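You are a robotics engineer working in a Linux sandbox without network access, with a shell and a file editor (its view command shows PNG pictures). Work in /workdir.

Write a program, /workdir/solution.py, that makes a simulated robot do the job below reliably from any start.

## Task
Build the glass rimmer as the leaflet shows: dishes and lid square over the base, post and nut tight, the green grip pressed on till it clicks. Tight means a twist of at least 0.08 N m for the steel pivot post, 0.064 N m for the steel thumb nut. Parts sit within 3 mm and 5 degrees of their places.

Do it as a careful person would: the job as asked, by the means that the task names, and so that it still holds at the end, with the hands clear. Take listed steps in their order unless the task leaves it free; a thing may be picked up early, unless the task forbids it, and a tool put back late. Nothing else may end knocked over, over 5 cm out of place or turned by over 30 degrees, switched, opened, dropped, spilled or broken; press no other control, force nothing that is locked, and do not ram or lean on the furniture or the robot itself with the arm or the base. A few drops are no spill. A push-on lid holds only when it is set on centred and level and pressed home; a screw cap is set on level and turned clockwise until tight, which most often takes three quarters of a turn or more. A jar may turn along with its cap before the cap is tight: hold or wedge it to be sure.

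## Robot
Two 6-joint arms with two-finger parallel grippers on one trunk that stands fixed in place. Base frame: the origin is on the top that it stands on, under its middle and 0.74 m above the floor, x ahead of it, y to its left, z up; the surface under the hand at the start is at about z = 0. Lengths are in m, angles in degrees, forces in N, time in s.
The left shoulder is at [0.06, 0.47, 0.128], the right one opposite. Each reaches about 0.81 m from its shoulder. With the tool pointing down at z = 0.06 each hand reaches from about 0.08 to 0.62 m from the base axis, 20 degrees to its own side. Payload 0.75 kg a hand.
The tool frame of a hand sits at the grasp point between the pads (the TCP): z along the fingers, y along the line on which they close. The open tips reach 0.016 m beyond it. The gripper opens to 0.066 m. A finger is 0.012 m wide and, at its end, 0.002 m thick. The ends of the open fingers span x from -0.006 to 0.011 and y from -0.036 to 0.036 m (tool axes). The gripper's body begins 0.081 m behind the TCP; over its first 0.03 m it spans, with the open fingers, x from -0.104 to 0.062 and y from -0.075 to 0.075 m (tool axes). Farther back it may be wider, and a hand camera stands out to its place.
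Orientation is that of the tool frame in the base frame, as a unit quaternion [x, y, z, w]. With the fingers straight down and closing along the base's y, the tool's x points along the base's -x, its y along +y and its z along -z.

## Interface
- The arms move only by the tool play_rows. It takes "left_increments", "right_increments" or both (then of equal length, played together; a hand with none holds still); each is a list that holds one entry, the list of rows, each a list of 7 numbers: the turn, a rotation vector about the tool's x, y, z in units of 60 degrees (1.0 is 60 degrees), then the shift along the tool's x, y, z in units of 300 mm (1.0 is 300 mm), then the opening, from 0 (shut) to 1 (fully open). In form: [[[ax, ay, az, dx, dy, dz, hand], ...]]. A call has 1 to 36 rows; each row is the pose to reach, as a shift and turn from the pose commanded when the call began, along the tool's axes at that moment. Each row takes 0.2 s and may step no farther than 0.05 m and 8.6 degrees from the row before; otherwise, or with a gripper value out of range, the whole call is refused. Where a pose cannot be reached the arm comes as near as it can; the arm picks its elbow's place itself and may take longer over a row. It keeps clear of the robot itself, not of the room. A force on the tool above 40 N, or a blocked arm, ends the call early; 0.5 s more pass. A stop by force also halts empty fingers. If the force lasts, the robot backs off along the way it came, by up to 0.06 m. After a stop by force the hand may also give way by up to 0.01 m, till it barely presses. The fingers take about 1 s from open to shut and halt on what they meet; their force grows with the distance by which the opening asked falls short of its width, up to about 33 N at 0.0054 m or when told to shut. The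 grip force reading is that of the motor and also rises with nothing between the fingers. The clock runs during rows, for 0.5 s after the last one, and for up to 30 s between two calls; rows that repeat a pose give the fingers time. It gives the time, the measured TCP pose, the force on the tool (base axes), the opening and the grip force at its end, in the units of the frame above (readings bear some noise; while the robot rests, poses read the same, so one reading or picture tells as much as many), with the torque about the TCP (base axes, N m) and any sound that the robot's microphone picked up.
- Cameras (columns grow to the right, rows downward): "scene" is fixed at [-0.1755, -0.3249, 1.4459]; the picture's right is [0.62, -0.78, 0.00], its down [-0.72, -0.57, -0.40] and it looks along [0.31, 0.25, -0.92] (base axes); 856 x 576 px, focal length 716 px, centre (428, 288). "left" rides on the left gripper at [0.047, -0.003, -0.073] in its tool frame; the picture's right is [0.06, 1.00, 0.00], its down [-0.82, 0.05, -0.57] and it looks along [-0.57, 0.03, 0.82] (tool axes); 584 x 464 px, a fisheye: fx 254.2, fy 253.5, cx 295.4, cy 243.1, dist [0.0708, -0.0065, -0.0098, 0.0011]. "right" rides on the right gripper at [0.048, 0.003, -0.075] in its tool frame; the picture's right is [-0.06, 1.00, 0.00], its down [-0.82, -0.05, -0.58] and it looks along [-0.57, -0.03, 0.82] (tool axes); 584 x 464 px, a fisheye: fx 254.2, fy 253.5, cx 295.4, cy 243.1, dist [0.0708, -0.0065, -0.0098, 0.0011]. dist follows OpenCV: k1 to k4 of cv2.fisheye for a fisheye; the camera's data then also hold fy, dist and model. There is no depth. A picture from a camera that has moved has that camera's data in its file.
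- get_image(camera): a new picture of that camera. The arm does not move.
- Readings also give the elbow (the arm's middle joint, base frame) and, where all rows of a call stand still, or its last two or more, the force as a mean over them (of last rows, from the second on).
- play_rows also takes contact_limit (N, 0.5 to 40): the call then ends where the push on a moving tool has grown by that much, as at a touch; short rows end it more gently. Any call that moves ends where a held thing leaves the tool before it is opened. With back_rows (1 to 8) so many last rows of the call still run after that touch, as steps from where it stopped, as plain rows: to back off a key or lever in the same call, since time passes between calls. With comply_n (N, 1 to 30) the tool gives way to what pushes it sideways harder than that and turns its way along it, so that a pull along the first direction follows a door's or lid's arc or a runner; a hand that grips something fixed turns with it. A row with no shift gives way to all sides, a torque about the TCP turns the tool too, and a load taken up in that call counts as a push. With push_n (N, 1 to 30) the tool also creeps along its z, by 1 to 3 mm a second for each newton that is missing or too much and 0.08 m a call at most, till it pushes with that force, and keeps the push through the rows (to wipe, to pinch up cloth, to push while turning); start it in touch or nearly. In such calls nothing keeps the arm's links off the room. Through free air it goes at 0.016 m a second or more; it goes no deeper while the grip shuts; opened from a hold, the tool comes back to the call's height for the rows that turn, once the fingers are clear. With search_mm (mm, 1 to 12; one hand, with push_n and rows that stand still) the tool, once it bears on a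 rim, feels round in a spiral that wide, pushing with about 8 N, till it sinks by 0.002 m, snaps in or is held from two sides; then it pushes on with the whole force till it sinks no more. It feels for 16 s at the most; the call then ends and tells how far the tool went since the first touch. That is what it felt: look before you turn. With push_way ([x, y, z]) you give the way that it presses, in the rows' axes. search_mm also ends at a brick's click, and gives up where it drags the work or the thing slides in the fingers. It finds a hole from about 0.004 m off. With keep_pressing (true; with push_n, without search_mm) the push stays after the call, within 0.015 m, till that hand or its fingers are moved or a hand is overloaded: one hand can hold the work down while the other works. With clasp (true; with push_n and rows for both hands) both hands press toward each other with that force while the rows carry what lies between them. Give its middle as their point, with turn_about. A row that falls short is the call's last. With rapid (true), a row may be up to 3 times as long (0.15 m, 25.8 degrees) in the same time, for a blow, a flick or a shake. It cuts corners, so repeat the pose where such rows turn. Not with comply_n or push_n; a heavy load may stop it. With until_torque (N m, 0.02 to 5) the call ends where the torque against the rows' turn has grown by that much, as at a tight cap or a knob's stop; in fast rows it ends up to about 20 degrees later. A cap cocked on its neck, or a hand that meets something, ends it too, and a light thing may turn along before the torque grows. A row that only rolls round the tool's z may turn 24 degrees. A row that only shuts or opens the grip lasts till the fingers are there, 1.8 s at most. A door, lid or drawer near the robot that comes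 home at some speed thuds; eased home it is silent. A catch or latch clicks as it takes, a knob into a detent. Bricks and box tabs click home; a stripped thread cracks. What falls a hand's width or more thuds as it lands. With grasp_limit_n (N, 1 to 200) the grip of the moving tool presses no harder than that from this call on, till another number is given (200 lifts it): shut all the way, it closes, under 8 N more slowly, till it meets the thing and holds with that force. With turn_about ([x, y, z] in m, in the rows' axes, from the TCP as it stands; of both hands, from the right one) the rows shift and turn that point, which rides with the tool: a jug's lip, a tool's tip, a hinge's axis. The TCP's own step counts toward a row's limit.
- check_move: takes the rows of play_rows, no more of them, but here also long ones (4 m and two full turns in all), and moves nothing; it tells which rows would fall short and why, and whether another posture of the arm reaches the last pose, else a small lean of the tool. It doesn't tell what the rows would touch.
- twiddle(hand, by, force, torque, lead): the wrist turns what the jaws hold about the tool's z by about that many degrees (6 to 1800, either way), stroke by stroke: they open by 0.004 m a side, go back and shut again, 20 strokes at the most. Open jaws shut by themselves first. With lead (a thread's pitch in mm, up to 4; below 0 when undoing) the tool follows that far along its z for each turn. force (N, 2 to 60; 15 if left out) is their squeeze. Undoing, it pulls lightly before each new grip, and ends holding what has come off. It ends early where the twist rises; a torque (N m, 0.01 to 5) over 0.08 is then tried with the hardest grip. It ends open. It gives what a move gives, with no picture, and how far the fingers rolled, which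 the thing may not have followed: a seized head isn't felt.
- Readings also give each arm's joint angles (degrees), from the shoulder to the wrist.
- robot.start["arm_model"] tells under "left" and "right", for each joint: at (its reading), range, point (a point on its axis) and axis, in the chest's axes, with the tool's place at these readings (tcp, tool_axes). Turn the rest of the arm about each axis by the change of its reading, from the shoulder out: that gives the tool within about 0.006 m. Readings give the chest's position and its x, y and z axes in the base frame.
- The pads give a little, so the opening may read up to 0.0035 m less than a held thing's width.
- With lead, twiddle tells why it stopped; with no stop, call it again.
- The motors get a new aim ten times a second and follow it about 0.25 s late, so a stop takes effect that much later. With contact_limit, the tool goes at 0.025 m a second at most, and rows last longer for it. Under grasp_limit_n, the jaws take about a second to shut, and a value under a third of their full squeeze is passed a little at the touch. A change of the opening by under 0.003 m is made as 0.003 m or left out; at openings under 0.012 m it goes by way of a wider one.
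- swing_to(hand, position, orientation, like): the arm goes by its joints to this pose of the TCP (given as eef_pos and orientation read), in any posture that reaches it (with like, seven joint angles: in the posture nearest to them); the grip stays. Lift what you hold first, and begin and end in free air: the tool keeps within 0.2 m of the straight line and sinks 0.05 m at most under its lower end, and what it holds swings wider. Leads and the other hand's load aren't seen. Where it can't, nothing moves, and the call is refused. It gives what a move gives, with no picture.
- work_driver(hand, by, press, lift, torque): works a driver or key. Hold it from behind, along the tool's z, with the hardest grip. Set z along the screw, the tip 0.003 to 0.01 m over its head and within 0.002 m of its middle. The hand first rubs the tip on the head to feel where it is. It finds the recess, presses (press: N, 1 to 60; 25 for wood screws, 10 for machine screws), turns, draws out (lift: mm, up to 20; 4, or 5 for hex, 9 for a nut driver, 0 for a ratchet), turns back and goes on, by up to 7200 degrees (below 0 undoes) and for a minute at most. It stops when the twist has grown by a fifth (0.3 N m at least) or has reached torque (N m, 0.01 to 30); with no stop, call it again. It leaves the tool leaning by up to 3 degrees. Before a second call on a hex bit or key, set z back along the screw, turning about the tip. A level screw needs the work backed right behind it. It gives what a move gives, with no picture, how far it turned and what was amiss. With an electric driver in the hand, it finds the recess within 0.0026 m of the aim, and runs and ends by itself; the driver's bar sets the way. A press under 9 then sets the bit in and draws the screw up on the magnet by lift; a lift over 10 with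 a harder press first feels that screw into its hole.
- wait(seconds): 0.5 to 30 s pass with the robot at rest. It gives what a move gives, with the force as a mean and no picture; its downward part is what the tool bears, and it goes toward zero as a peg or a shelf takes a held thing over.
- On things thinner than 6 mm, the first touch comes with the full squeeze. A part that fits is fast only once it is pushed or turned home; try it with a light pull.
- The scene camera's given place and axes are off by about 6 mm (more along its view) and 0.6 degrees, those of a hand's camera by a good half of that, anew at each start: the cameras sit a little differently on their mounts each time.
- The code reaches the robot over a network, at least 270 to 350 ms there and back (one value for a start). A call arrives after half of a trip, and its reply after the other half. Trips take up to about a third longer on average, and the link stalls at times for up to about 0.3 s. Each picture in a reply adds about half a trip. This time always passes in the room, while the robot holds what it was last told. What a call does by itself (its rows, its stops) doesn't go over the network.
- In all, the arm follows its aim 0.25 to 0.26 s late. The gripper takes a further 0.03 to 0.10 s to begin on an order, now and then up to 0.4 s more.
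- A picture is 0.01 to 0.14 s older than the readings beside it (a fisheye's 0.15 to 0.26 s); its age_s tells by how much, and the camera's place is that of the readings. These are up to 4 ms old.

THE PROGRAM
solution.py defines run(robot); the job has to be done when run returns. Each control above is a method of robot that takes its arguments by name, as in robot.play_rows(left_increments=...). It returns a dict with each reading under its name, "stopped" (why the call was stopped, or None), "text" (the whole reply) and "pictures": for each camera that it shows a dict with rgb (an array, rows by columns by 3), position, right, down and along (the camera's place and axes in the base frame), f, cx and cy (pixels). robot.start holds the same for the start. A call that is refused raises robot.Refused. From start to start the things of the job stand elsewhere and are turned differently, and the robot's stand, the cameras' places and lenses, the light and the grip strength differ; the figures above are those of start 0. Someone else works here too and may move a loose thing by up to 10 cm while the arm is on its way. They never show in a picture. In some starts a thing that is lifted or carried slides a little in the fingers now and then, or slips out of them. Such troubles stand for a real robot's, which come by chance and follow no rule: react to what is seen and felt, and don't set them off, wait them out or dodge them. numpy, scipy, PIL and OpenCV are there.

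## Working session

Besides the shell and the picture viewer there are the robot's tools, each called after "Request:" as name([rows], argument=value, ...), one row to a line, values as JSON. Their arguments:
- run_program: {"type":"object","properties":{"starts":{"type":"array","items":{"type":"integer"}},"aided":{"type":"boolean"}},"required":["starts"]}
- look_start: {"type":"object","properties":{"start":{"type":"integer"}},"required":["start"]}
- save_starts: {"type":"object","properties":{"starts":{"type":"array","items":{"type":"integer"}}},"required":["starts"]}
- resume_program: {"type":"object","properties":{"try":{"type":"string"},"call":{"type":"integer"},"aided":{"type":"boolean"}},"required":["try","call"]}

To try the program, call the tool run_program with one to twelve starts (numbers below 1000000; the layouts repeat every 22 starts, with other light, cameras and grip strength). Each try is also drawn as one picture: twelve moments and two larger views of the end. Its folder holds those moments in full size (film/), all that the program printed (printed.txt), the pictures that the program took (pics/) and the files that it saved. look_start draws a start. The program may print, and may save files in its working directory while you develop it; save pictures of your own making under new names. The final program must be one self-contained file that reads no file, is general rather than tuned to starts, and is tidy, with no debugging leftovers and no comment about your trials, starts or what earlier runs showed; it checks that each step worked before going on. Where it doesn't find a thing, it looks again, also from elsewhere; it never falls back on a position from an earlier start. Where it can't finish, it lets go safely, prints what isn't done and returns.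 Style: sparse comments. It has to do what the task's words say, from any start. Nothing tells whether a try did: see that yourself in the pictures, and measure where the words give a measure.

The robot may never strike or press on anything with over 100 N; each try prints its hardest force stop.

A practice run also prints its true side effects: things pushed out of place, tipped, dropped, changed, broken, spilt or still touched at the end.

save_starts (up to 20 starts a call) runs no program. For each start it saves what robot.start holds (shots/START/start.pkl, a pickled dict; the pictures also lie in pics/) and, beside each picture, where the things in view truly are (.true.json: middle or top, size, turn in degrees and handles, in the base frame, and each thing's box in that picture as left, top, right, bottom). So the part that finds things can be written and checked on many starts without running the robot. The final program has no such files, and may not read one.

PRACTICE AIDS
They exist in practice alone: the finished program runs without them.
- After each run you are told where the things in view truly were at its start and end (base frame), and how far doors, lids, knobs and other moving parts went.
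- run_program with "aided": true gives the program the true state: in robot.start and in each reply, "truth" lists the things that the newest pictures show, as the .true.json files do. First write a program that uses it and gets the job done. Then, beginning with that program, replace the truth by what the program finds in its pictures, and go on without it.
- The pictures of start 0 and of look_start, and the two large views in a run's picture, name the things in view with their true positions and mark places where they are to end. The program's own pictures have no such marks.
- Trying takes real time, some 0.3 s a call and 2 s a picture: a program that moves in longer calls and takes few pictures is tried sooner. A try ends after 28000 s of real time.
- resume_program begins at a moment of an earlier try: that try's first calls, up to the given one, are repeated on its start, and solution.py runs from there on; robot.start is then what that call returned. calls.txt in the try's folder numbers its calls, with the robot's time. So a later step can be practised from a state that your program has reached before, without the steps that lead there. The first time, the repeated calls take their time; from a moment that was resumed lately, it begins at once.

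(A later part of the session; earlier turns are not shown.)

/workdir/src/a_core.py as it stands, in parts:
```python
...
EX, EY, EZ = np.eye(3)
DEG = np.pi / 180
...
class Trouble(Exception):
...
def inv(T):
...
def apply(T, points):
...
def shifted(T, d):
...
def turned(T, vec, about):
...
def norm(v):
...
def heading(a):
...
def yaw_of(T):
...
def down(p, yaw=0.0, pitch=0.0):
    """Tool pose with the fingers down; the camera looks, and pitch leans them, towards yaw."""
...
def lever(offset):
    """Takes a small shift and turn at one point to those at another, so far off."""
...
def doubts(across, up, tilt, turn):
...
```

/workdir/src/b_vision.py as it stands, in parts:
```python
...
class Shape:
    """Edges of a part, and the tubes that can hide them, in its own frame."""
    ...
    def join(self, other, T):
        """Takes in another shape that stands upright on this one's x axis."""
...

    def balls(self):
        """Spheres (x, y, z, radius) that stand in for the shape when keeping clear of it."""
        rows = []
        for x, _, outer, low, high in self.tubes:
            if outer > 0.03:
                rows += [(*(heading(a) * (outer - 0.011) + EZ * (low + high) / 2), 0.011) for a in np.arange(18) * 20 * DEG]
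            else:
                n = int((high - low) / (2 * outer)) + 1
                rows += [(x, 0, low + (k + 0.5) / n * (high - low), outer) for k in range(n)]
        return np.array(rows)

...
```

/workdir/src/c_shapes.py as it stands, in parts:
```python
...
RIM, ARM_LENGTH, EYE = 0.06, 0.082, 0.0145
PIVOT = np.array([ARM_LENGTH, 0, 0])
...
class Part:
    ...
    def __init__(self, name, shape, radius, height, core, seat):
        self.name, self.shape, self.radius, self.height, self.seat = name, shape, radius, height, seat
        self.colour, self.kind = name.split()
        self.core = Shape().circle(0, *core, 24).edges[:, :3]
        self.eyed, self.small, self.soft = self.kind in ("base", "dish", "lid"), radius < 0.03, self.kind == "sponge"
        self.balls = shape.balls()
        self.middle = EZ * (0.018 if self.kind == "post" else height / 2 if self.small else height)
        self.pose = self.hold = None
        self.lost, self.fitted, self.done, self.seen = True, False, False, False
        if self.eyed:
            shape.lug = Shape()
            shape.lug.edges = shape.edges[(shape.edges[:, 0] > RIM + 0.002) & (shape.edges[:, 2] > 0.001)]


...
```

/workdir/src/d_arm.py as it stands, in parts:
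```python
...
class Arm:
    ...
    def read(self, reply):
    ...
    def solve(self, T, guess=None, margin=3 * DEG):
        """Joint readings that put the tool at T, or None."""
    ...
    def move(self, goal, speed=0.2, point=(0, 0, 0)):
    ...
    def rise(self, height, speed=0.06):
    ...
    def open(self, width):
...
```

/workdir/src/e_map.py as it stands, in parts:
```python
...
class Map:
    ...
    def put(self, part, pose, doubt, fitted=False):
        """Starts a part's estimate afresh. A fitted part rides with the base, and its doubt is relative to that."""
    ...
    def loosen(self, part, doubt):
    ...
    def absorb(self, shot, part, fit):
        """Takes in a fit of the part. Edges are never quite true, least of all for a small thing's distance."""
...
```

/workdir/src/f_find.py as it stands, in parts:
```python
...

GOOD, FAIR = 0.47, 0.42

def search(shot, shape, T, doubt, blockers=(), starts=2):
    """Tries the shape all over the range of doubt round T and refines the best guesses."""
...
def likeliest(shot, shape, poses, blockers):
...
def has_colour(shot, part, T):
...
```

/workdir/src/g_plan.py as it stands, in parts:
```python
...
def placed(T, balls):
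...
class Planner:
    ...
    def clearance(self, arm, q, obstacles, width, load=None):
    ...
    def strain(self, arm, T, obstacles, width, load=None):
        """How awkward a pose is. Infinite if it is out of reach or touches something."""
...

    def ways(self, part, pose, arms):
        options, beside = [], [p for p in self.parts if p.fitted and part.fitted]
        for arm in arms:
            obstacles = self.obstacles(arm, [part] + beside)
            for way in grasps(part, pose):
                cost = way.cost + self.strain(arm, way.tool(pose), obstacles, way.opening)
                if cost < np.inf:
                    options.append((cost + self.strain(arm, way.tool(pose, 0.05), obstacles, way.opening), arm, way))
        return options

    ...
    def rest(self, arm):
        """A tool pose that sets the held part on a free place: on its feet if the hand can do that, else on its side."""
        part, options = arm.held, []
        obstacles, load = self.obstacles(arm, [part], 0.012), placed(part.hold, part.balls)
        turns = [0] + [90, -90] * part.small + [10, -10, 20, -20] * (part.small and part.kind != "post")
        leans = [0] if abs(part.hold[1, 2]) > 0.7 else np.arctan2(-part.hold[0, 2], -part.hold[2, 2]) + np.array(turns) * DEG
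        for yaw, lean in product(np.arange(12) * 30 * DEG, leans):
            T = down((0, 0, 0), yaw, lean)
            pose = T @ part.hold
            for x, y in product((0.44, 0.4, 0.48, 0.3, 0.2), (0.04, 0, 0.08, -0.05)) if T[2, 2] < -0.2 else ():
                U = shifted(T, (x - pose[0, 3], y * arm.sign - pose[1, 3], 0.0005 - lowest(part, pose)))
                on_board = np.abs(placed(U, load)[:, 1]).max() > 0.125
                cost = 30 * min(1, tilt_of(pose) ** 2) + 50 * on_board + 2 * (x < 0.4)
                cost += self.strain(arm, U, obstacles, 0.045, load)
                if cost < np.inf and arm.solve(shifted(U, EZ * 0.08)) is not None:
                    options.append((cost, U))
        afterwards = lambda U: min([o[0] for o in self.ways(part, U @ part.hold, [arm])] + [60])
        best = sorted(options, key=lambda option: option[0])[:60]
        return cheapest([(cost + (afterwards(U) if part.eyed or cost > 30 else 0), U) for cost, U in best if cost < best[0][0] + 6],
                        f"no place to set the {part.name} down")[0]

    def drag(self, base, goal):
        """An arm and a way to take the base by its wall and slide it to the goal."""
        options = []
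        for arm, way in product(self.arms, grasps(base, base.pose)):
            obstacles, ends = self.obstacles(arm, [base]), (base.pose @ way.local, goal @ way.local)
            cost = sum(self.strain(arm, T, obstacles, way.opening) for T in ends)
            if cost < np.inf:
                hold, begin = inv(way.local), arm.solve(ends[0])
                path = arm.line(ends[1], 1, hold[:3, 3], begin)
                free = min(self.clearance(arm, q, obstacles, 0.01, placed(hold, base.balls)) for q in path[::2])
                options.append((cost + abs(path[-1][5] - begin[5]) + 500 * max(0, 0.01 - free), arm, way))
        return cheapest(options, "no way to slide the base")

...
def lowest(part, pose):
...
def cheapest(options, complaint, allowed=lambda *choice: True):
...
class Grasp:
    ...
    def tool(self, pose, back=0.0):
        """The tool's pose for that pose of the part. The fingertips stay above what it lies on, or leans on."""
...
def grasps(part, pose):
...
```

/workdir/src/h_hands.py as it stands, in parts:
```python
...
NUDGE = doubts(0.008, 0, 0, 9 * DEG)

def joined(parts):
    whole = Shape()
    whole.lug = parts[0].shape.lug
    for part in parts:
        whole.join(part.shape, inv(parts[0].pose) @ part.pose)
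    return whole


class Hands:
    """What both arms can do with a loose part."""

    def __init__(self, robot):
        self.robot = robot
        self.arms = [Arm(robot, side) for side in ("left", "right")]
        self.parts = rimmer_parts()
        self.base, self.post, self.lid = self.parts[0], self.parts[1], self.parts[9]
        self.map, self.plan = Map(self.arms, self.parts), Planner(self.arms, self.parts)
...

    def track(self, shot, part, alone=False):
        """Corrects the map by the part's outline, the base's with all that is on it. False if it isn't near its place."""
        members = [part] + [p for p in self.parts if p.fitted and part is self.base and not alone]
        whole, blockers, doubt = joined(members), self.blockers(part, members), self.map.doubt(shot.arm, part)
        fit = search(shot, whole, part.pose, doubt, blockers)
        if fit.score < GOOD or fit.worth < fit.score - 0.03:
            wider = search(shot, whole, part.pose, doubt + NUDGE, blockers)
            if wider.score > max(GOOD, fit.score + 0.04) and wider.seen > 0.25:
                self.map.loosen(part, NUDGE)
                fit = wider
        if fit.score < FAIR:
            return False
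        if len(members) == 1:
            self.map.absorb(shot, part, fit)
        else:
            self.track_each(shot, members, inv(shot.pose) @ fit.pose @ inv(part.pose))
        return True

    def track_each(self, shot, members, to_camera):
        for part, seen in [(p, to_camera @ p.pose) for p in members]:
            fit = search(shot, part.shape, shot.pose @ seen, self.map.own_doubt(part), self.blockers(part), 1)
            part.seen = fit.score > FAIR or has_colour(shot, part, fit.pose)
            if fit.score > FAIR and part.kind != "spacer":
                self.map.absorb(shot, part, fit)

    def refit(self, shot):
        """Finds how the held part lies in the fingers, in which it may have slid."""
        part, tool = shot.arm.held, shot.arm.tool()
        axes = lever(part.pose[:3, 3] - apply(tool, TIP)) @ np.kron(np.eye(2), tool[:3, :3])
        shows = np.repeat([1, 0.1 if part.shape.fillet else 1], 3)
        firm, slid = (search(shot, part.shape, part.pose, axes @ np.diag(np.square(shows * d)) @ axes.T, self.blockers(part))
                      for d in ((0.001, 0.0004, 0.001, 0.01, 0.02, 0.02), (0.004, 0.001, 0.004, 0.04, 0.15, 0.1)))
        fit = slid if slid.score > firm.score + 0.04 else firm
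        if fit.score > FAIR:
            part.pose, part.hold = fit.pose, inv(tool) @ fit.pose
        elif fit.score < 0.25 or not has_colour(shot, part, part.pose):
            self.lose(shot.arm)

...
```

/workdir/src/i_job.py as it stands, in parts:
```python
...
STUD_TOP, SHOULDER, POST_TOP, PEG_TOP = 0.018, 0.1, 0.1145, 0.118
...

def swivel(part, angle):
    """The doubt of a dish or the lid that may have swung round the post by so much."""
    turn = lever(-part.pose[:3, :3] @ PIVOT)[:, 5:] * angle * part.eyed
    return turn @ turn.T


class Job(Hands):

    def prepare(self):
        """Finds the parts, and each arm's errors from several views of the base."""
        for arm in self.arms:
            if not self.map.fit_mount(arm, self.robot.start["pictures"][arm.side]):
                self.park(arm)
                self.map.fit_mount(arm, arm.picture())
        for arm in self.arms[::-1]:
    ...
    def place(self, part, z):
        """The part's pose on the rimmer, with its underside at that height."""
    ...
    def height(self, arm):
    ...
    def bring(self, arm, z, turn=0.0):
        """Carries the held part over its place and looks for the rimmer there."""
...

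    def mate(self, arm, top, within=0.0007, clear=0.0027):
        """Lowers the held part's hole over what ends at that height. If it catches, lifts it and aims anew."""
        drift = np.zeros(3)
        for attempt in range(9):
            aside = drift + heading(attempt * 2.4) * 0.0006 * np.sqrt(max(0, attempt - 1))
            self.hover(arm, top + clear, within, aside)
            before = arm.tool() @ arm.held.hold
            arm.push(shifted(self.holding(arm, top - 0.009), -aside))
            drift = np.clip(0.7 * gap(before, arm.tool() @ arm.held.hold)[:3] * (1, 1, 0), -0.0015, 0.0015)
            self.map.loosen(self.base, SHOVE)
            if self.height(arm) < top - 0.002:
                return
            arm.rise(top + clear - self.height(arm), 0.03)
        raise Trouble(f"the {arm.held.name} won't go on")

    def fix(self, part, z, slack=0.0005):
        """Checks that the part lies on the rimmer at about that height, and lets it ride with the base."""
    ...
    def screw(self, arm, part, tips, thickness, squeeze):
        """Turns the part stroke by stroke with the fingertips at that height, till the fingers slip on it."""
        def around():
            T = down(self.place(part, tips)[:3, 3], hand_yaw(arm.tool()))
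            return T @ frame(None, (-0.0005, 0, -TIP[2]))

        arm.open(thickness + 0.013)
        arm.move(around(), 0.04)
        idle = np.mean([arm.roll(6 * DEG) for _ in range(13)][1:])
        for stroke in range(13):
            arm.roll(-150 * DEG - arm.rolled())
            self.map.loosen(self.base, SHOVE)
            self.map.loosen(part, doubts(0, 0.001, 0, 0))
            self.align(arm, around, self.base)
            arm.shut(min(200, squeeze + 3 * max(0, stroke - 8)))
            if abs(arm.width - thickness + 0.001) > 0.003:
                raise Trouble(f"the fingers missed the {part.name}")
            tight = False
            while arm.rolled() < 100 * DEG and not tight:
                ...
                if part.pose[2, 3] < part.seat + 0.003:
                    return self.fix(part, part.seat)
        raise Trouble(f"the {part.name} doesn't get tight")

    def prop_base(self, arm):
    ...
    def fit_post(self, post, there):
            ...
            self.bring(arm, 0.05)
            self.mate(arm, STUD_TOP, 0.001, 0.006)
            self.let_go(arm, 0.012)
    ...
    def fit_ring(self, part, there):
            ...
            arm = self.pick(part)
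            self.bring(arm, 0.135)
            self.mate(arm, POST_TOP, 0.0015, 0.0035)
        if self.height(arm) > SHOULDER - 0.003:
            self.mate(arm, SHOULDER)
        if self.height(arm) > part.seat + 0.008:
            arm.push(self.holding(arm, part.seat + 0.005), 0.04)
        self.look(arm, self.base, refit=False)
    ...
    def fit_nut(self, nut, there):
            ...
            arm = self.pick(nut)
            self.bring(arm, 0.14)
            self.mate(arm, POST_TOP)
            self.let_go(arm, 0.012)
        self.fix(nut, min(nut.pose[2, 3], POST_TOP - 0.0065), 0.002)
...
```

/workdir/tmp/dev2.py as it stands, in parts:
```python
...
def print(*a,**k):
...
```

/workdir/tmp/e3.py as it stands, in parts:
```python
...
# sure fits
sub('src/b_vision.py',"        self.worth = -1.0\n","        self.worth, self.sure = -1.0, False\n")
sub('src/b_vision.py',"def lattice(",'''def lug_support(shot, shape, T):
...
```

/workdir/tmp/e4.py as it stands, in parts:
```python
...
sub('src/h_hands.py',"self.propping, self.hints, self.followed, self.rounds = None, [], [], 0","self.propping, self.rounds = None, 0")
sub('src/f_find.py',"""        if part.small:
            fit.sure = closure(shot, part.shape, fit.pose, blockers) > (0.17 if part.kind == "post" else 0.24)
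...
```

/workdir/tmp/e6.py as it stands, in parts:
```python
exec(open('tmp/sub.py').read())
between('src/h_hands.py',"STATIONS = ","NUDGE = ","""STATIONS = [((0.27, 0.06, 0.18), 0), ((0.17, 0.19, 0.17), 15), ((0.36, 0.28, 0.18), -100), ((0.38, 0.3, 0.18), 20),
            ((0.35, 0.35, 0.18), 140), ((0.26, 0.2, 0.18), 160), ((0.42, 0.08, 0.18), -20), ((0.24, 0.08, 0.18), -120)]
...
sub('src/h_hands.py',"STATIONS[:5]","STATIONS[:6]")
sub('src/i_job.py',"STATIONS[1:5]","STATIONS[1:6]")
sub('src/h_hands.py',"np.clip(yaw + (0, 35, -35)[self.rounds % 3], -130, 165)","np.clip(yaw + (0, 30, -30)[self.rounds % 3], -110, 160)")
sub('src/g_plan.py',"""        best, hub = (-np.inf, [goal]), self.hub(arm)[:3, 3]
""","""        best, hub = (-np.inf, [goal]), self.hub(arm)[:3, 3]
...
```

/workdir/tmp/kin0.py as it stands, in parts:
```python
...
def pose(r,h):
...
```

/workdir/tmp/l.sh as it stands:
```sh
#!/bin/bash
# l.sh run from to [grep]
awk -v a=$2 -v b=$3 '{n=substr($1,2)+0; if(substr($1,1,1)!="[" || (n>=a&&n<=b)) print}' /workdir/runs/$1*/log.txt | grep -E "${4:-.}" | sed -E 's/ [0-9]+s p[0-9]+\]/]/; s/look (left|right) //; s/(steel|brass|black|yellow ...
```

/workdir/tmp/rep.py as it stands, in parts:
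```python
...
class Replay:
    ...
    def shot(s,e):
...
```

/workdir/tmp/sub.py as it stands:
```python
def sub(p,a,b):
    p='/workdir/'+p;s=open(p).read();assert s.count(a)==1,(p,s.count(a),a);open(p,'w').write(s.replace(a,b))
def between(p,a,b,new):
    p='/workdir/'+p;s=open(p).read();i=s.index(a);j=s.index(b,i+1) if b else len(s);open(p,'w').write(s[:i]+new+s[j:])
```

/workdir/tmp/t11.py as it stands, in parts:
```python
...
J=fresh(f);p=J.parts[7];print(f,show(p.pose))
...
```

View /workdir/tmp/a.png

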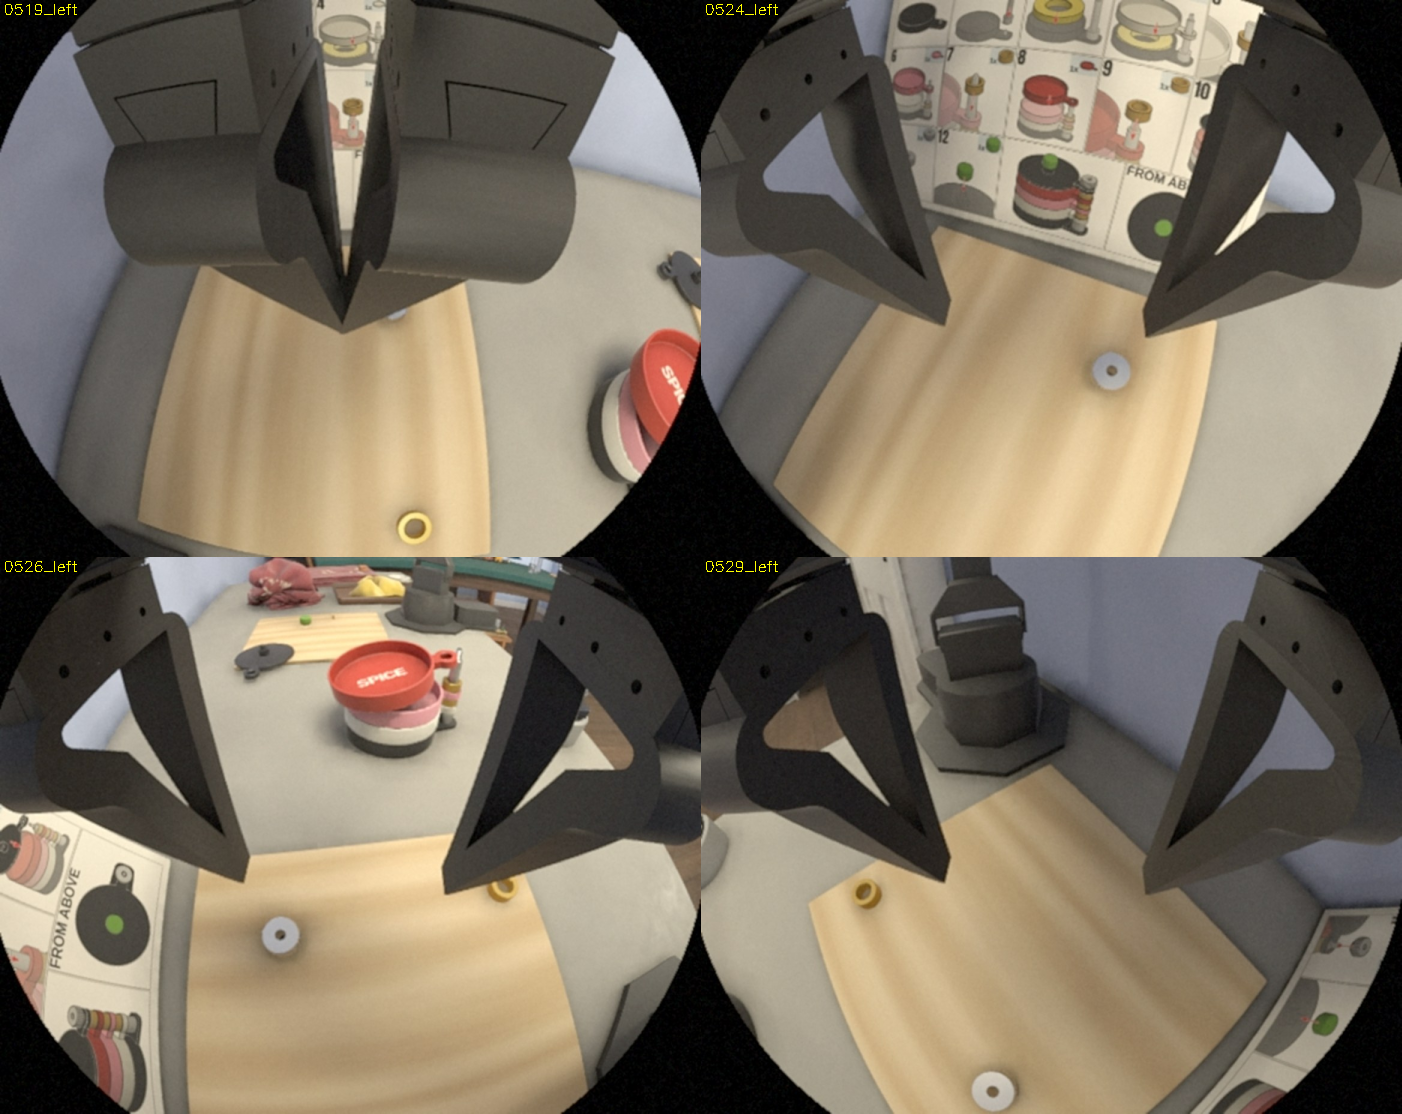

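```bash
cd /workdir && for s in 040_start98 040_start95 040_start99; do echo == $s; awk '/MATE steel post/{f=1} /FIX|TROUBLE/{if(f)print; f=0} f' runs/$s/log.txt | grep -v settle | grep -B2 -E ' push|FIX' | grep -v '^--' | sed -E 's/ [0-9]+s p[0-9]+\]/]/; s/(steel|black) //; s/  */ /g; s/\[ /[/g; s/(mm|deg) ?//g' | cut -c1-130 | head -22; done
```

```text
== 040_start98
[216] held post 0.53/0.52 s0.78 d [0. 0.1 0.3][-0.1 0. -0. ]err [-1.9 -0.3 4.8]
[216] see base 0.47 s0.38 d [0.5 0.1 -0. ] err [-0.3 -0.7 0. ] yaw -0.5 
[217] push [-1.6 -0.2 7.9][0.1 -0.3 0.2][0.3 3.4 14.5] 16.9
[224] held post 0.53/0.53 s0.77 d [0. 0. -0.1][0. -0. 0.]err [-1.7 -0.6 5. ]
[224] see base 0.50 s0.37 d [0. -0. 0.] err [0.1 -0.6 0. ] yaw 0.1 
[225] push [10.8 1.2 12.9][1.2 -1.4 -0.5][3.8 7.6 16.8] 21.9
[246] held post 0.57/0.57 s0.79 d [0. 0. -0.][-0. -0. 0.]err [-1.1 -1.1 4.1]
[246] see base 0.46/0.47 s0.41 d [0.2 0. 0. ] err [0.3 -0.8 0. ] yaw 0.1 
[247] push [-1. 1.1 8.1][0.6 0. -0. ][1.5 8. 11.5] 17.1
[255] held post 0.55/0.55 s0.80 d [1.2 -0.6 -0.1][0.4 0.9 -0.2]err [-1.7 -1.1 4.5] tilt 1/2
[255] see base 0.47 s0.46 d [-0.7 -0.1 -0. ] err [0.6 -0.3 0. ] yaw -0.6 
[256] push [6.6 2.2 14.1][1.3 -1. -0. ][4.2 6.1 17.4] 23.1
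[268] held post 0.53/0.53 s0.81 d [0.3 0.3 0.2][-0.2 0.5 0.2]err [-1.9 -0.5 3.7]
[268] see base 0.50 s0.46 d [-0.2 -0.1 0. ] err [0.9 -0.6 0. ] yaw -0.5 
[269] push [-1.5 0.3 7.7][0.5 -0.1 0.4][0.6 4.5 13. ] 16.7
[287] held post 0.55/0.55 s0.81 d [0.1 0.1 -0.1][-0. 0.1 0. ]err [-1.8 -1.1 4. ]
[287] see base 0.50 s0.48 d [-0.3 0. 0. ] err [0.6 -0.6 0. ] yaw 0.2 
[288] push [6.6 2.3 13. ][1.2 -1.5 0.3][2.8 5. 17.1] 22.0
[294] held post 0.49/0.50 s0.85 d [0.1 -0.1 -0. ][0.2 0.1 -0.1]err [-3.2 -1. 2.9] tilt 0/2
[294] see base 0.53 s0.50 d [-0.2 -0.2 -0. ] err [0.1 -0.7 -0. ] yaw 0.1 
[295] push [-2.6 1.5 6.4][0.2 -0.4 0.5][-0.8 1.8 14.8] 15.4
[296] let go
== 040_start95
[127] held post 0.59/0.59 s0.80 d [0.1 -0.1 -0.1][0.1 0. -0. ]err [0.1 -0.8 4.1]
[127] see base 0.51 s0.41 d [0.1 0.1 -0. ] err [1.3 -1.5 0. ] yaw 0.0 
[128] push [-1.6 0.9 7.6][0.2 0. -0.3][-1.1 3.1 13.3] 16.6
[133] held post 0.58/0.58 s0.79 d [-0.3 -0.5 0. ][0.4 -0.2 -0.1]err [0.1 -0.9 3.9]
[133] see base 0.49 s0.44 d [0.2 -0.6 0. ] err [1.4 -1.4 0. ] yaw -0.4 
[134] push [2.3 1.5 14.3][1.5 -0.3 -0.1][2.2 8.8 10.1] 23.3
[148] held post 0.59/0.58 s0.80 d [-0.6 1.1 0.4][-0.8 -0.4 0.4]err [0.2 -1.4 3.9] tilt 1/2
[148] see base 0.51 s0.40 d [0.2 -0.1 0. ] err [1.7 -1.7 0. ] yaw -0.2 
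[149] push [-1.1 -0.6 7.7][0.7 -0.2 0.3][-3.9 -8.5 6.5] 16.7
[158] held post 0.59/0.60 s0.79 d [-0.3 -0.7 0.2][0.5 -0.3 -0.2]err [-0.8 -1. 3.5]
[158] see base 0.50 s0.43 d [-0.6 -0.6 0. ] err [2.1 -0.6 0. ] yaw -0.5 
[159] push [9.8 0.4 12.8][1.4 -0.9 -0.6][2.4 2.8 13.1] 21.8
[184] held post 0.56/0.58 s0.85 d [0.9 0.3 -1.6][-0.3 2.2 0.3]err [-1.1 0.3 4.3] tilt 2/3
[184] see base 0.51 s0.50 d [-0.2 0. 0. ] err [1.6 -0.5 0. ] yaw -0.3 
[185] push [-1.6 -1.1 7.9][0.3 0. 0.5][-1.7 -4.6 8.8] 16.9
[220] held post 0.57/0.57 s0.83 d [-1.2 0. 0.6][0. -0.7 -0. ]err [-0.4 -0.1 3.2]
[220] see base 0.52 s0.54 d [-0.3 0.1 0. ] err [1.2 -1.8 0. ] yaw -0.8 
[221] push [8.4 1.7 12.2][0.7 -1.7 -0.1][2.6 2.4 16.1] 21.2
[229] held post 0.52/0.53 s0.87 d [0.7 -0.1 -1.7][0.3 1.4 -0.4]err [-1.8 -0.2 3.4] tilt 2/3
[229] see base 0.53 s0.56 d [0.2 -0.7 -0. ] err [1.4 -2.1 0. ] yaw -0.9 
[230] push [7.9 -0.7 12.2][0.6 -1.7 0. ][1.1 3.9 15.8] 21.2
[252] held post 0.52/0.54 s0.90 d [0.2 0.1 0.7][-0. 0.6 0.1]err [-2. -0.2 2.9] tilt 1/2
== 040_start99
[119] held post 0.66/0.67 s0.73 d [0. 0. -0.2][-0. -0.1 -0. ]err [1.7 -0. 1.8]
[119] see base 0.55 s0.38 d [0.4 -0.1 0. ] err [1.6 -1.2 0. ] yaw 0.1 
[120] push [-0.1 4.4 11.9][1.2 -0.5 0.3][0.7 3.2 13.9] 20.9
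[149] held post 0.66/0.68 s0.73 d [-0. 0.1 -0.2][-0.1 -0.1 -0. ]err [0.4 -0.3 1.6]
[149] see base 0.58 s0.33 d [-0.1 0. -0. ] err [1.6 -1.3 0. ] yaw 0.2 
[150] push [3.5 -0.1 12.5][0.8 -0.8 -0.1][1.7 4.7 14.7] 21.5
[164] held post 0.61/0.61 s0.78 d [0. 0. -0.1][-0. -0. -0.]err [1.1 -0.2 1.6]
[164] see base 0.56 s0.37 d [0.1 -0.2 0. ] err [1.8 -1.5 -0. ] yaw 0.2 
[165] push [4. 0.2 12.5][0.6 -0.9 -0.2][0.4 -1.9 11.5] 21.5
[180] held post 0.66/0.67 s0.77 d [0.1 0.1 -0.1][-0.1 -0. 0. ]err [0.3 -0.7 2.7]
[180] see base 0.55 s0.35 d [-0. -0.2 -0. ] err [1.6 -0.8 -0. ] yaw 0.0 
[181] push [-2.5 1.8 13. ][1. -0.3 0.1][1.1 5. 14. ] 22.1
[193] held post 0.63/0.63 s0.77 d [0. 0. -0.1][-0. -0.1 0. ]err [0.7 -0.4 2.4]
[193] see base 0.57 s0.40 d [-0.3 -0.2 0. ] err [2.2 -0.9 -0. ] yaw -0.2 
[194] push [0.2 4.9 12.6][1.5 -0.3 0.1][0.3 4.5 13. ] 21.7
[200] held post 0.65/0.65 s0.77 d [0. 0. 0.1][-0. 0.1 0. ]err [0.6 -0.6 1.5]
[200] see base 0.55 s0.37 d [-0.1 -0.1 -0. ] err [2. -1.1 -0. ] yaw -0.1 
[201] push [-0. 1.4 5.9][0.3 -0.1 -0. ][2.3 5.5 13. ] 14.9
[202] let go
[202] FIX post [-1. 1. 1.9] TRUE [192. 4. 13.] yaw 166.0 tilt 0 base [273. -4. 0.] yaw 174.0 tilt 0
```

```bash
cd /workdir && W=170 tmp/l.sh 040_start96 70 130 'see|NOTE|TAKE' | head -24; python tmp/m.py 040_start96 3 0.9 300,200,880,700 83 97 110; cp tmp/a.png tmp/b.png;  python tmp/m.py 040_start98 3 0.9 300,200,880,700 297 316; python -c "
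import cv2,numpy as np
cv2.imwrite('tmp/a.png',np.vstack([cv2.imread('tmp/b.png'),cv2.imread('tmp/a.png')]))"
```

```text
[73] NOTE base 0.67 [272 -8 0.] err [4.6 2.1 0 ] yaw 0.2
[76] NOTE post 0.62 [316 -461 9.] err [5.9 2 0.5]
[78] see base 0.65 s1.00 d [0.5 -0 -0 ] err [5.1 2.1 0 ] yaw 0.1 
[78] TAKE right post direct yaw 129 lean 0 [3 -13 131 -2 64 -123.]
[83] see post 0.32/0.34 s1.00 MISS d [0 0 0.] err [6.1 1.9 0.5] 
[90] NOTE post 0.63 [316 -462 9.] err [6.2 1.3 0.6]
[92] see base 0.67 s1.00 d [0.3 -0.2 -0 ] err [5.4 1.9 -0 ] yaw 0.1 
[92] TAKE right post direct yaw 130 lean 0 [3 -13 131 -2 64 -124.]
[97] see post 0.30/0.32 s1.00 MISS d [0 0 0.] err [6.3 1.3 0.7] 
[104] NOTE post 0.62 [316 -462 9.] err [5.8 1.5 0.8]
[106] see base 0.66 s1.00 d [0.2 -0 -0 ] err [5.5 1.9 -0 ] yaw 0.1 
[106] TAKE right post direct yaw 127 lean 0 [3 -13 131 -2 64 -121.]
[110] see post 0.33/0.33 s1.00 MISS d [0 0 0.] err [5.9 1.5 0.8] 
[116] see base 0.63 s0.95 d [-0.6 -0.1 0 ] err [5 1.8 -0 ] yaw -0.1 
[116] NOTE spacer 0.73 [273 195 6.] err [5.8 7.1 -2.6]
[116] NOTE nut 0.73 [328 200 3.] err [8.5 10.9 -6.3]
[116] NOTE spacer 0.72 [202 193 8.] err [5.1 4.5 -0.6]
[118] NOTE lid 0.74 [355 -228 10.] err [6.1 2.5 0.7] yaw -0.2
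[118] NOTE white dish 0.68 [174 -313 8.] err [6.3 3 2 ] yaw 0.6 6/6
[120] see white dish 0.55 s1.00 d [-0.2 0.1 0.3] err [6.1 3 2.2] yaw 0.4 6/6 
[120] see lid 0.73 s1.00 d [-0.1 0.1 0.9] err [5.9 2.6 1.6] yaw 0.1 
[122] see white dish 0.49 s0.08 d [-0.2 -1.1 -0.1] err [6.3 1.7 2.1] yaw 0.5 6/6 
[122] see lid 0.73 s1.00 d [-0.3 1.1 0.7] err [5.3 2.6 2.2] yaw -0.0 
[122] NOTE grip 0.65 [239 -469 9.] err [4.1 1.3 -0.3]
```

View /workdir/tmp/a.png

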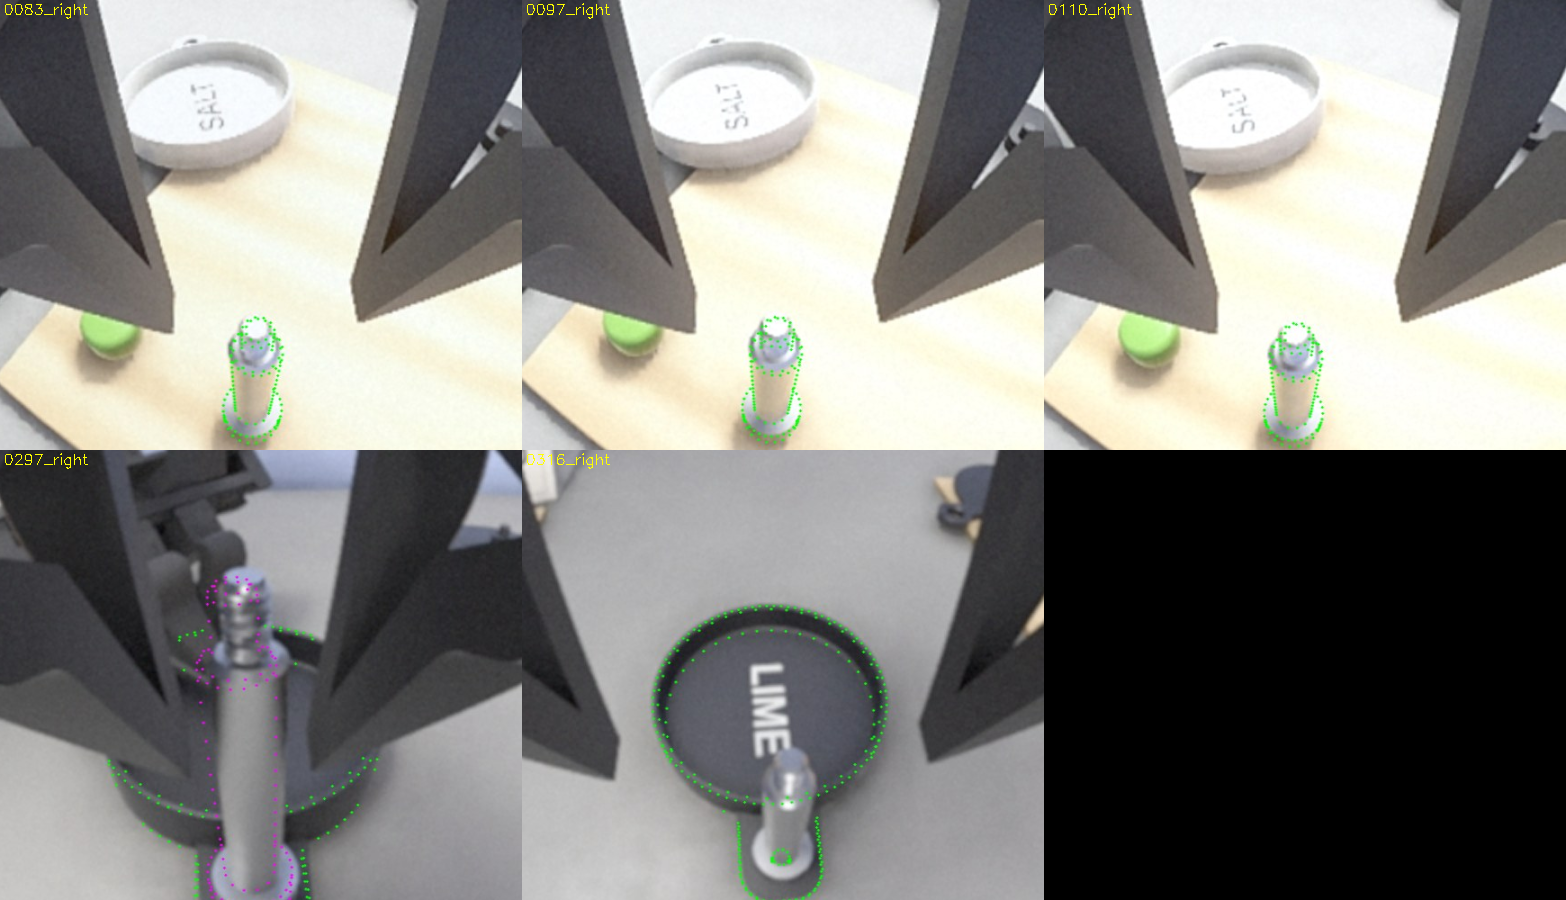

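```bash
cd /workdir
python - <<'E'
exec(open('tmp/sub.py').read())
sub('src/f_find.py',"GOOD, FAIR = 0.47, 0.42","GOOD, FAIR, FAINT = 0.47, 0.42, 0.27")
# --- tracking
between('src/h_hands.py',"def joined(parts):","class Hands:",'''def joined(parts):
    whole = Shape()
    for part in parts:
        whole.join(part.shape, inv(parts[0].pose) @ part.pose)
    return whole.with_lug() if parts[0].eyed else whole


def swivel(part, angle):
    """The doubt of a dish or the lid that may have swung round the post by so much."""
    turn = lever(-part.pose[:3, :3] @ PIVOT)[:, 5:] * angle * part.eyed
    return turn @ turn.T


''')
between('src/i_job.py',"def swivel(part, angle):","class Job(Hands):","")
sub('src/c_shapes.py',"""        if self.eyed:
            shape.lug = Shape()
            shape.lug.edges = shape.edges[(shape.edges[:, 0] > RIM + 0.002) & (shape.edges[:, 2] > 0.001)]
""","""        if self.eyed:
            shape.with_lug()
""")
sub('src/b_vision.py',"""    def balls(self):
""","""    def with_lug(self):
        self.lug = Shape()
        self.lug.edges = self.edges[(self.edges[:, 0] > 0.062) & (self.edges[:, 2] > 0.001)]
        return self

    def balls(self):
""")
between('src/h_hands.py',"    def track(self, shot, part, alone=False):","    def track_each(",'''    def track(self, shot, part, alone=False):
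        """Corrects the map by the part's outline, the base's with all that is on it. False if it isn't near its place."""
        members = [part] + [p for p in self.parts if p.fitted and part is self.base and not alone]
        blockers, doubt = self.blockers(part, members), self.map.doubt(shot.arm, part)
        fit = search(shot, joined(members), part.pose, doubt, blockers)
        if fit.seen < 0.05 and shot.arm.held:
            return True
        if fit.score < GOOD and any([self.has_swung(shot, p) for p in members[:0:-1] if p.eyed]):
            fit = search(shot, joined(members), part.pose, doubt, blockers)
        if fit.score < GOOD or fit.worth < fit.score - 0.03:
            wider = search(shot, joined(members), part.pose, doubt + NUDGE, blockers)
            if wider.score > max(FAIR + 0.02, fit.score + 0.05) and wider.seen > 0.25:
                self.map.loosen(part, NUDGE)
                fit = wider
        if fit.score < (FAINT if fit.worth > fit.score - 0.012 else FAIR):
            return False
        if len(members) == 1:
            self.map.absorb(shot, part, fit)
        else:
            self.track_each(shot, members, inv(shot.pose) @ fit.pose @ inv(part.pose))
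        return True

    def has_swung(self, shot, part):
        """Whether a dish or the lid has swung round the post. If so, notes how far."""
        blockers, doubt = self.blockers(part), self.map.doubt(shot.arm, part)
        swung = lambda angle: turned(part.pose, EZ * angle, apply(part.pose, PIVOT))
        old = search(shot, part.shape, part.pose, doubt, blockers, 1)
        if old.score > FAIR or old.seen < 0.25:
            return False
        guess = likeliest(shot, part.shape, [swung(a) for a in np.arange(-60, 61) * 1.5 * DEG], blockers)
        new = search(shot, part.shape, guess, doubt, blockers, 1)
        if new.score < max(GOOD, old.score + 0.12) or new.seen < 0.25 or not has_colour(shot, part, new.pose):
            return False
        self.map.put(part, guess, doubts(0.0003, 0.0005, 0.2 * DEG, 0.2 * DEG) + swivel(part, 2 * DEG), fitted=True)
        return True

''')
# --- mating
between('src/i_job.py',"    def mate(self, arm, top,","            aside = drift",'''    def mate(self, arm, top, within=0.0007, clear=0.0027, passed=0.003):
        """Lowers the held part's hole over what ends at that height. If it catches, lifts it and aims anew."""
        drift, limit = np.zeros(3), top - passed
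        for attempt in range(9):
''')
sub('src/i_job.py',"""            if self.height(arm) < top - 0.002:
                return
            arm.rise(top + clear - self.height(arm), 0.03)
""","""            if self.height(arm) < limit:
                return
            limit = max(limit, min(top, self.height(arm) - 0.005))
            arm.rise(max(0.003, top + clear - self.height(arm)), 0.03)
""")
sub('src/i_job.py',"self.mate(arm, STUD_TOP, 0.001, 0.006)","self.mate(arm, STUD_TOP, 0.001, 0.007, -0.001)")
# --- screwing
sub('src/i_job.py',"""        arm.move(around(), 0.04)
        idle""","""        arm.move(shifted(around(), EZ * 0.01), 0.04)
        idle""")
E
grep -n "MATE" -A3 runs/040_start{89,90,93,99,104,96,95}/log.txt | grep -E "MATE|push" | head -0
for d in runs/038_start{44,47,48,53} runs/040_*; do echo -n "$(basename $d) "; awk '/MATE .* 0.1145/&&!/nut/{f=1;printf "| T"} /MATE .* 0.1$/{f=1;printf " S"} /MATE (steel|green)/{f=0} /let go|TROUBLE/{f=0} f&&/ push /&&$NF>88{printf " %s",$NF}' $d/log.txt; echo; done | cut -c1-230
```

```text
038_start44 | T 108.0 S 94.2| T 106.2 S 92.5| T 104.8 S 91.9| T 107.2 S 91.3| T 107.2 S 93.0| T 102.5 S| T 104.9 S 94.7 94.4
038_start47 | T 102.9 S 88.1| T 107.7 S 92.0| T 106.0 S 91.8| T 105.3 S 89.9| T 106.9 S 97.6| T 102.8 S 88.6| T 105.9 S 93.5 93.4
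038_start48 | T 105.4 S 91.7| T 103.8 S 89.9| T 106.0 S 91.2| T 106.8 S 93.9| T 101.4 S 89.6| T 106.5 S 98.7 93.5| T 108.0 S 100.9 93.8 93.5
038_start53 | T 103.1 S 88.5| T 104.4 S 90.9| T 104.1 S 92.1| T 104.5 S 92.5| T 105.4 S 91.2| T 107.9 S 91.3| T 106.4 S 94.3 94.2
040_start101 | T 104.2 S 91.2| T 104.6 S 90.0| T 107.0 S 94.1| T 106.4 S 93.3
040_start103 | T 106.9 S 93.2| T 105.9 S 91.6| T 104.7 S 91.8| T 105.0 S 91.3| T 104.9 S 93.7| T 103.2 S 90.9| T 105.1 S 93.5 93.7
040_start104 | T 103.6 S 91.5| T 105.8 S 92.9| T 102.8 S 91.6| T 105.4 S 92.0| T 107.8 S 91.6| T 106.4 S 92.3| T 106.7 S 93.9 93.6
040_start105 | T 102.1 S 91.0| T 106.0 S 91.3| T 104.2 S 90.2| T 108.0 S 93.2| T 106.6 S 92.3| T 103.8 S 90.3| T 106.0 S 93.3 93.7
040_start89 | T 105.4 S 91.0| T 106.6 S 89.8| T 103.5 S 91.4| T 103.3 S 88.4| T 105.4 S 91.5| T 103.0 S 88.3| T 102.1 S 93.3 93.4
040_start90 | T 106.5 S 91.6| T 105.4 S 91.6| T 105.5 S 92.4| T 106.3 S 93.3| T 106.5 S 92.6| T 106.3 S 91.4| T 104.8 S 93.9 93.7
040_start93 | T 102.8 S 90.6| T 109.9 S 90.2| T 104.2 S 91.8| T 105.4 S 92.1| T 106.0 S 91.3| T 103.9 S 93.6| T 106.9 S 93.7 93.7
040_start94 | T 103.4 S 89.4| T 104.1 S 93.6| T 105.9 S 89.6| T 104.1 S 89.2
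040_start95 | T 102.7 S 89.2| T 105.3 S 92.9| T 104.3 S 91.3| T 106.6 S 93.6| T 105.1 S 89.8| T 105.2 S 92.0| T 105.7 S 94.0 94.6
040_start96 | T 103.4 S 88.6| T 103.2 S| T 104.4 S 92.6| T 103.7 S 91.7| T 107.2 S 92.6| T 105.6 S 91.5| T 105.7 S 93.5 93.7
040_start98 | T 105.5 S 90.4| T 106.1 S 90.2| T 103.8 S 91.7| T 106.5 S 92.2| T 104.7 S 90.0| T 102.5 S 89.8| T 104.7 S 95.4 95.4
040_start99 | T 104.7 S 91.7| T 106.9 S 96.7| T 104.7 S 90.6| T 106.1 S 97.5| T 104.1 S 89.5| T 107.1 S 93.8| T 110.4 S 93.2 93.2
```

```bash
cd /workdir && python - <<'E'
exec(open('tmp/sub.py').read())
sub('src/i_job.py',"arm.move(shifted(around(), EZ * 0.01), 0.04)","arm.move(shifted(around(), EZ * 0.008), 0.04)")
sub('src/i_job.py',"""                    return self.fix(part, part.seat)
        raise Trouble(f"the {part.name} doesn't get tight")""","""                    return self.fix(part, part.seat)
            arm.rise(0.008, 0.04)
        raise Trouble(f"the {part.name} doesn't get tight")""")
sub('src/i_job.py',"""            self.bring(arm, 0.14)
            self.mate(arm, POST_TOP)
""","""            self.bring(arm, 0.14)
            self.mate(arm, POST_TOP, passed=0.004)
""")
sub('src/i_job.py',"""            self.bring(arm, 0.135)
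            self.mate(arm, POST_TOP, 0.0015, 0.0035)
        if self.height(arm) > SHOULDER - 0.003:
            self.mate(arm, SHOULDER)
""","""            self.bring(arm, 0.135)
        if self.height(arm) > POST_TOP - 0.003:
            self.mate(arm, POST_TOP, 0.0015, 0.0035)
        if self.height(arm) > SHOULDER - 0.003:
            self.mate(arm, SHOULDER, passed=0.002)
""")
# --- rest
between('src/g_plan.py',"        afterwards = lambda U:","    def drag(",'''        afterwards = lambda U: min([o[0] for o in self.ways(part, U @ part.hold, [arm], part.eyed)] + [60])
        options.sort(key=lambda option: option[0])
        if not part.eyed:
            options = [(cost, U) for cost, U in options[:60] if cost < options[0][0] + 6]
        return cheapest([(cost + (afterwards(U) if part.eyed or cost > 30 else 0), U) for cost, U in options],
                        f"no place to set the {part.name} down")[0]

''')
between('src/g_plan.py',"    def ways(self, part, pose, arms):","                cost = way.cost + self.strain(arm, way.tool(pose), obstacles, way.opening)",'''    def ways(self, part, pose, arms, direct=False):
        options, ignore = [], [part] + [p for p in self.parts if p.fitted and part.fitted]
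        holders = [p for p in self.parts if part.small and p.eyed and not p.lost and norm((p.pose - pose)[:2, 3]) < RIM]
        for arm in arms:
            obstacles = np.vstack([self.obstacles(arm, ignore + holders)] + [placed(p.pose, p.rim) for p in holders])
            for way in [w for w in grasps(part, pose) if w.direct or not direct]:
''')
sub('src/c_shapes.py',"""        self.balls = shape.balls()
""","""        self.balls = shape.balls()
        self.rim = np.array([(*(heading(a) * (radius - 0.001) + EZ * (height - 0.002)), 0.002) for a in np.arange(90) * 4 * DEG])
""")
E
sed -n '/def ways/,/return options/p' src/g_plan.py; python tmp/t11.py | tail -15 | head -3
```

```text
    def ways(self, part, pose, arms, direct=False):
        options, ignore = [], [part] + [p for p in self.parts if p.fitted and part.fitted]
        holders = [p for p in self.parts if part.small and p.eyed and not p.lost and norm((p.pose - pose)[:2, 3]) < RIM]
        for arm in arms:
            obstacles = np.vstack([self.obstacles(arm, ignore + holders)] + [placed(p.pose, p.rim) for p in holders])
            for way in [w for w in grasps(part, pose) if w.direct or not direct]:
                cost = way.cost + self.strain(arm, way.tool(pose), obstacles, way.opening)
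                if cost < np.inf:
                    options.append((cost + self.strain(arm, way.tool(pose, 0.05), obstacles, way.opening), arm, way))
        return options
right -167.0665838405028 None inf inf
[400.   80.    0.5] yaw 150.0 z [0. 0.] 180.0
[(2.9, True), (32.8, False), (32.8, False)]
```

```bash
cd /workdir && python - <<'E'
exec(open('tmp/sub.py').read())
between('src/b_vision.py',"    def balls(self):","            else:\n                n = int((high",'''    def balls(self, size=0.011):
        """Spheres (x, y, z, radius) that stand in for the shape when keeping clear of it."""
        rows = []
        for x, _, outer, low, high in self.tubes:
            if outer > 0.03:
                z = max((low + high) / 2, high - size)
                rows += [(*(heading(a) * (outer - size) + EZ * z), size) for a in np.arange(0, 2 * np.pi, 32 * size)]
''')
between('src/c_shapes.py',"        self.balls = shape.balls()","        self.middle =","        self.balls, self.beads = shape.balls(), shape.balls(0.002)\n")
sub('src/g_plan.py',"p.rim) for p in holders","p.beads) for p in holders")
E
cat >> tmp/t11.py <<'E'
obstacles, load = J.plan.obstacles(arm, [p], 0.012), placed(p.hold, p.balls)
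for yaw in np.arange(12)*30*DEG:
    T=down((0,0,0),yaw,0);pose=T@p.hold;out=[]
    for x,y in ((.44,.04),(.44,0),(.4,.04),(.4,0),(.48,.04),(.48,0)):
        U=shifted(T,(x-pose[0,3],y-pose[1,3],.0005-lowest(p,pose)));q=arm.solve(U)
        out.append(None if q is None else (round(float(J.plan.strain(arm,U,obstacles,.045,load)),1),int(J.plan.clearance(arm,q,obstacles,.045,load)*1e3),int(q[2]/DEG),int(q[5]/DEG)))
    print(round(yaw/DEG),round(yaw_of(pose)/DEG),out)
E
python tmp/t11.py | tail -12
```

```text
0 -30 [(1.6, 19, 64, 45), (1.7, 26, 51, 48), (inf, -5, 75, 48), (inf, -12, 63, 51), (1.7, 19, 50, 42), (2.3, 37, 30, 45)]
30 0 [(1.6, 32, 70, 78), (1.6, 23, 58, 80), (inf, -6, 80, 81), (inf, -14, 68, 84), (2.0, 12, 59, 74), (1.8, 17, 43, 77)]
60 30 [(1.6, 21, 70, 111), (3.3, 5, 57, 114), (inf, -5, 79, 114), (inf, -19, 67, 117), (1.6, 50, 59, 108), (1.7, 38, 43, 110)]
90 60 [(inf, -10, 63, 144), (inf, -22, 47, 146), (inf, -28, 72, 147), (inf, -19, 58, 149), (1.8, 21, 51, 140), (3.3, 10, 28, 143)]
120 90 [None, None, None, None, None, None]
150 120 [(3.4, 20, 25, -155), None, (inf, -11, 45, -151), None, None, None]
180 150 [None, None, (inf, -4, 24, -123), None, None, None]
210 -180 [None, None, None, None, None, None]
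240 -150 [None, None, None, None, None, None]
270 -120 [None, None, (inf, -6, 32, -41), None, None, None]
300 -90 [(2.4, 31, 29, -15), None, (inf, -5, 51, -13), (inf, -11, 28, -10), None, None]
330 -60 [(1.7, 28, 51, 13), (2.2, 25, 32, 16), (inf, -6, 65, 16), (inf, -14, 51, 19), (3.5, 7, 30, 11), None]
```

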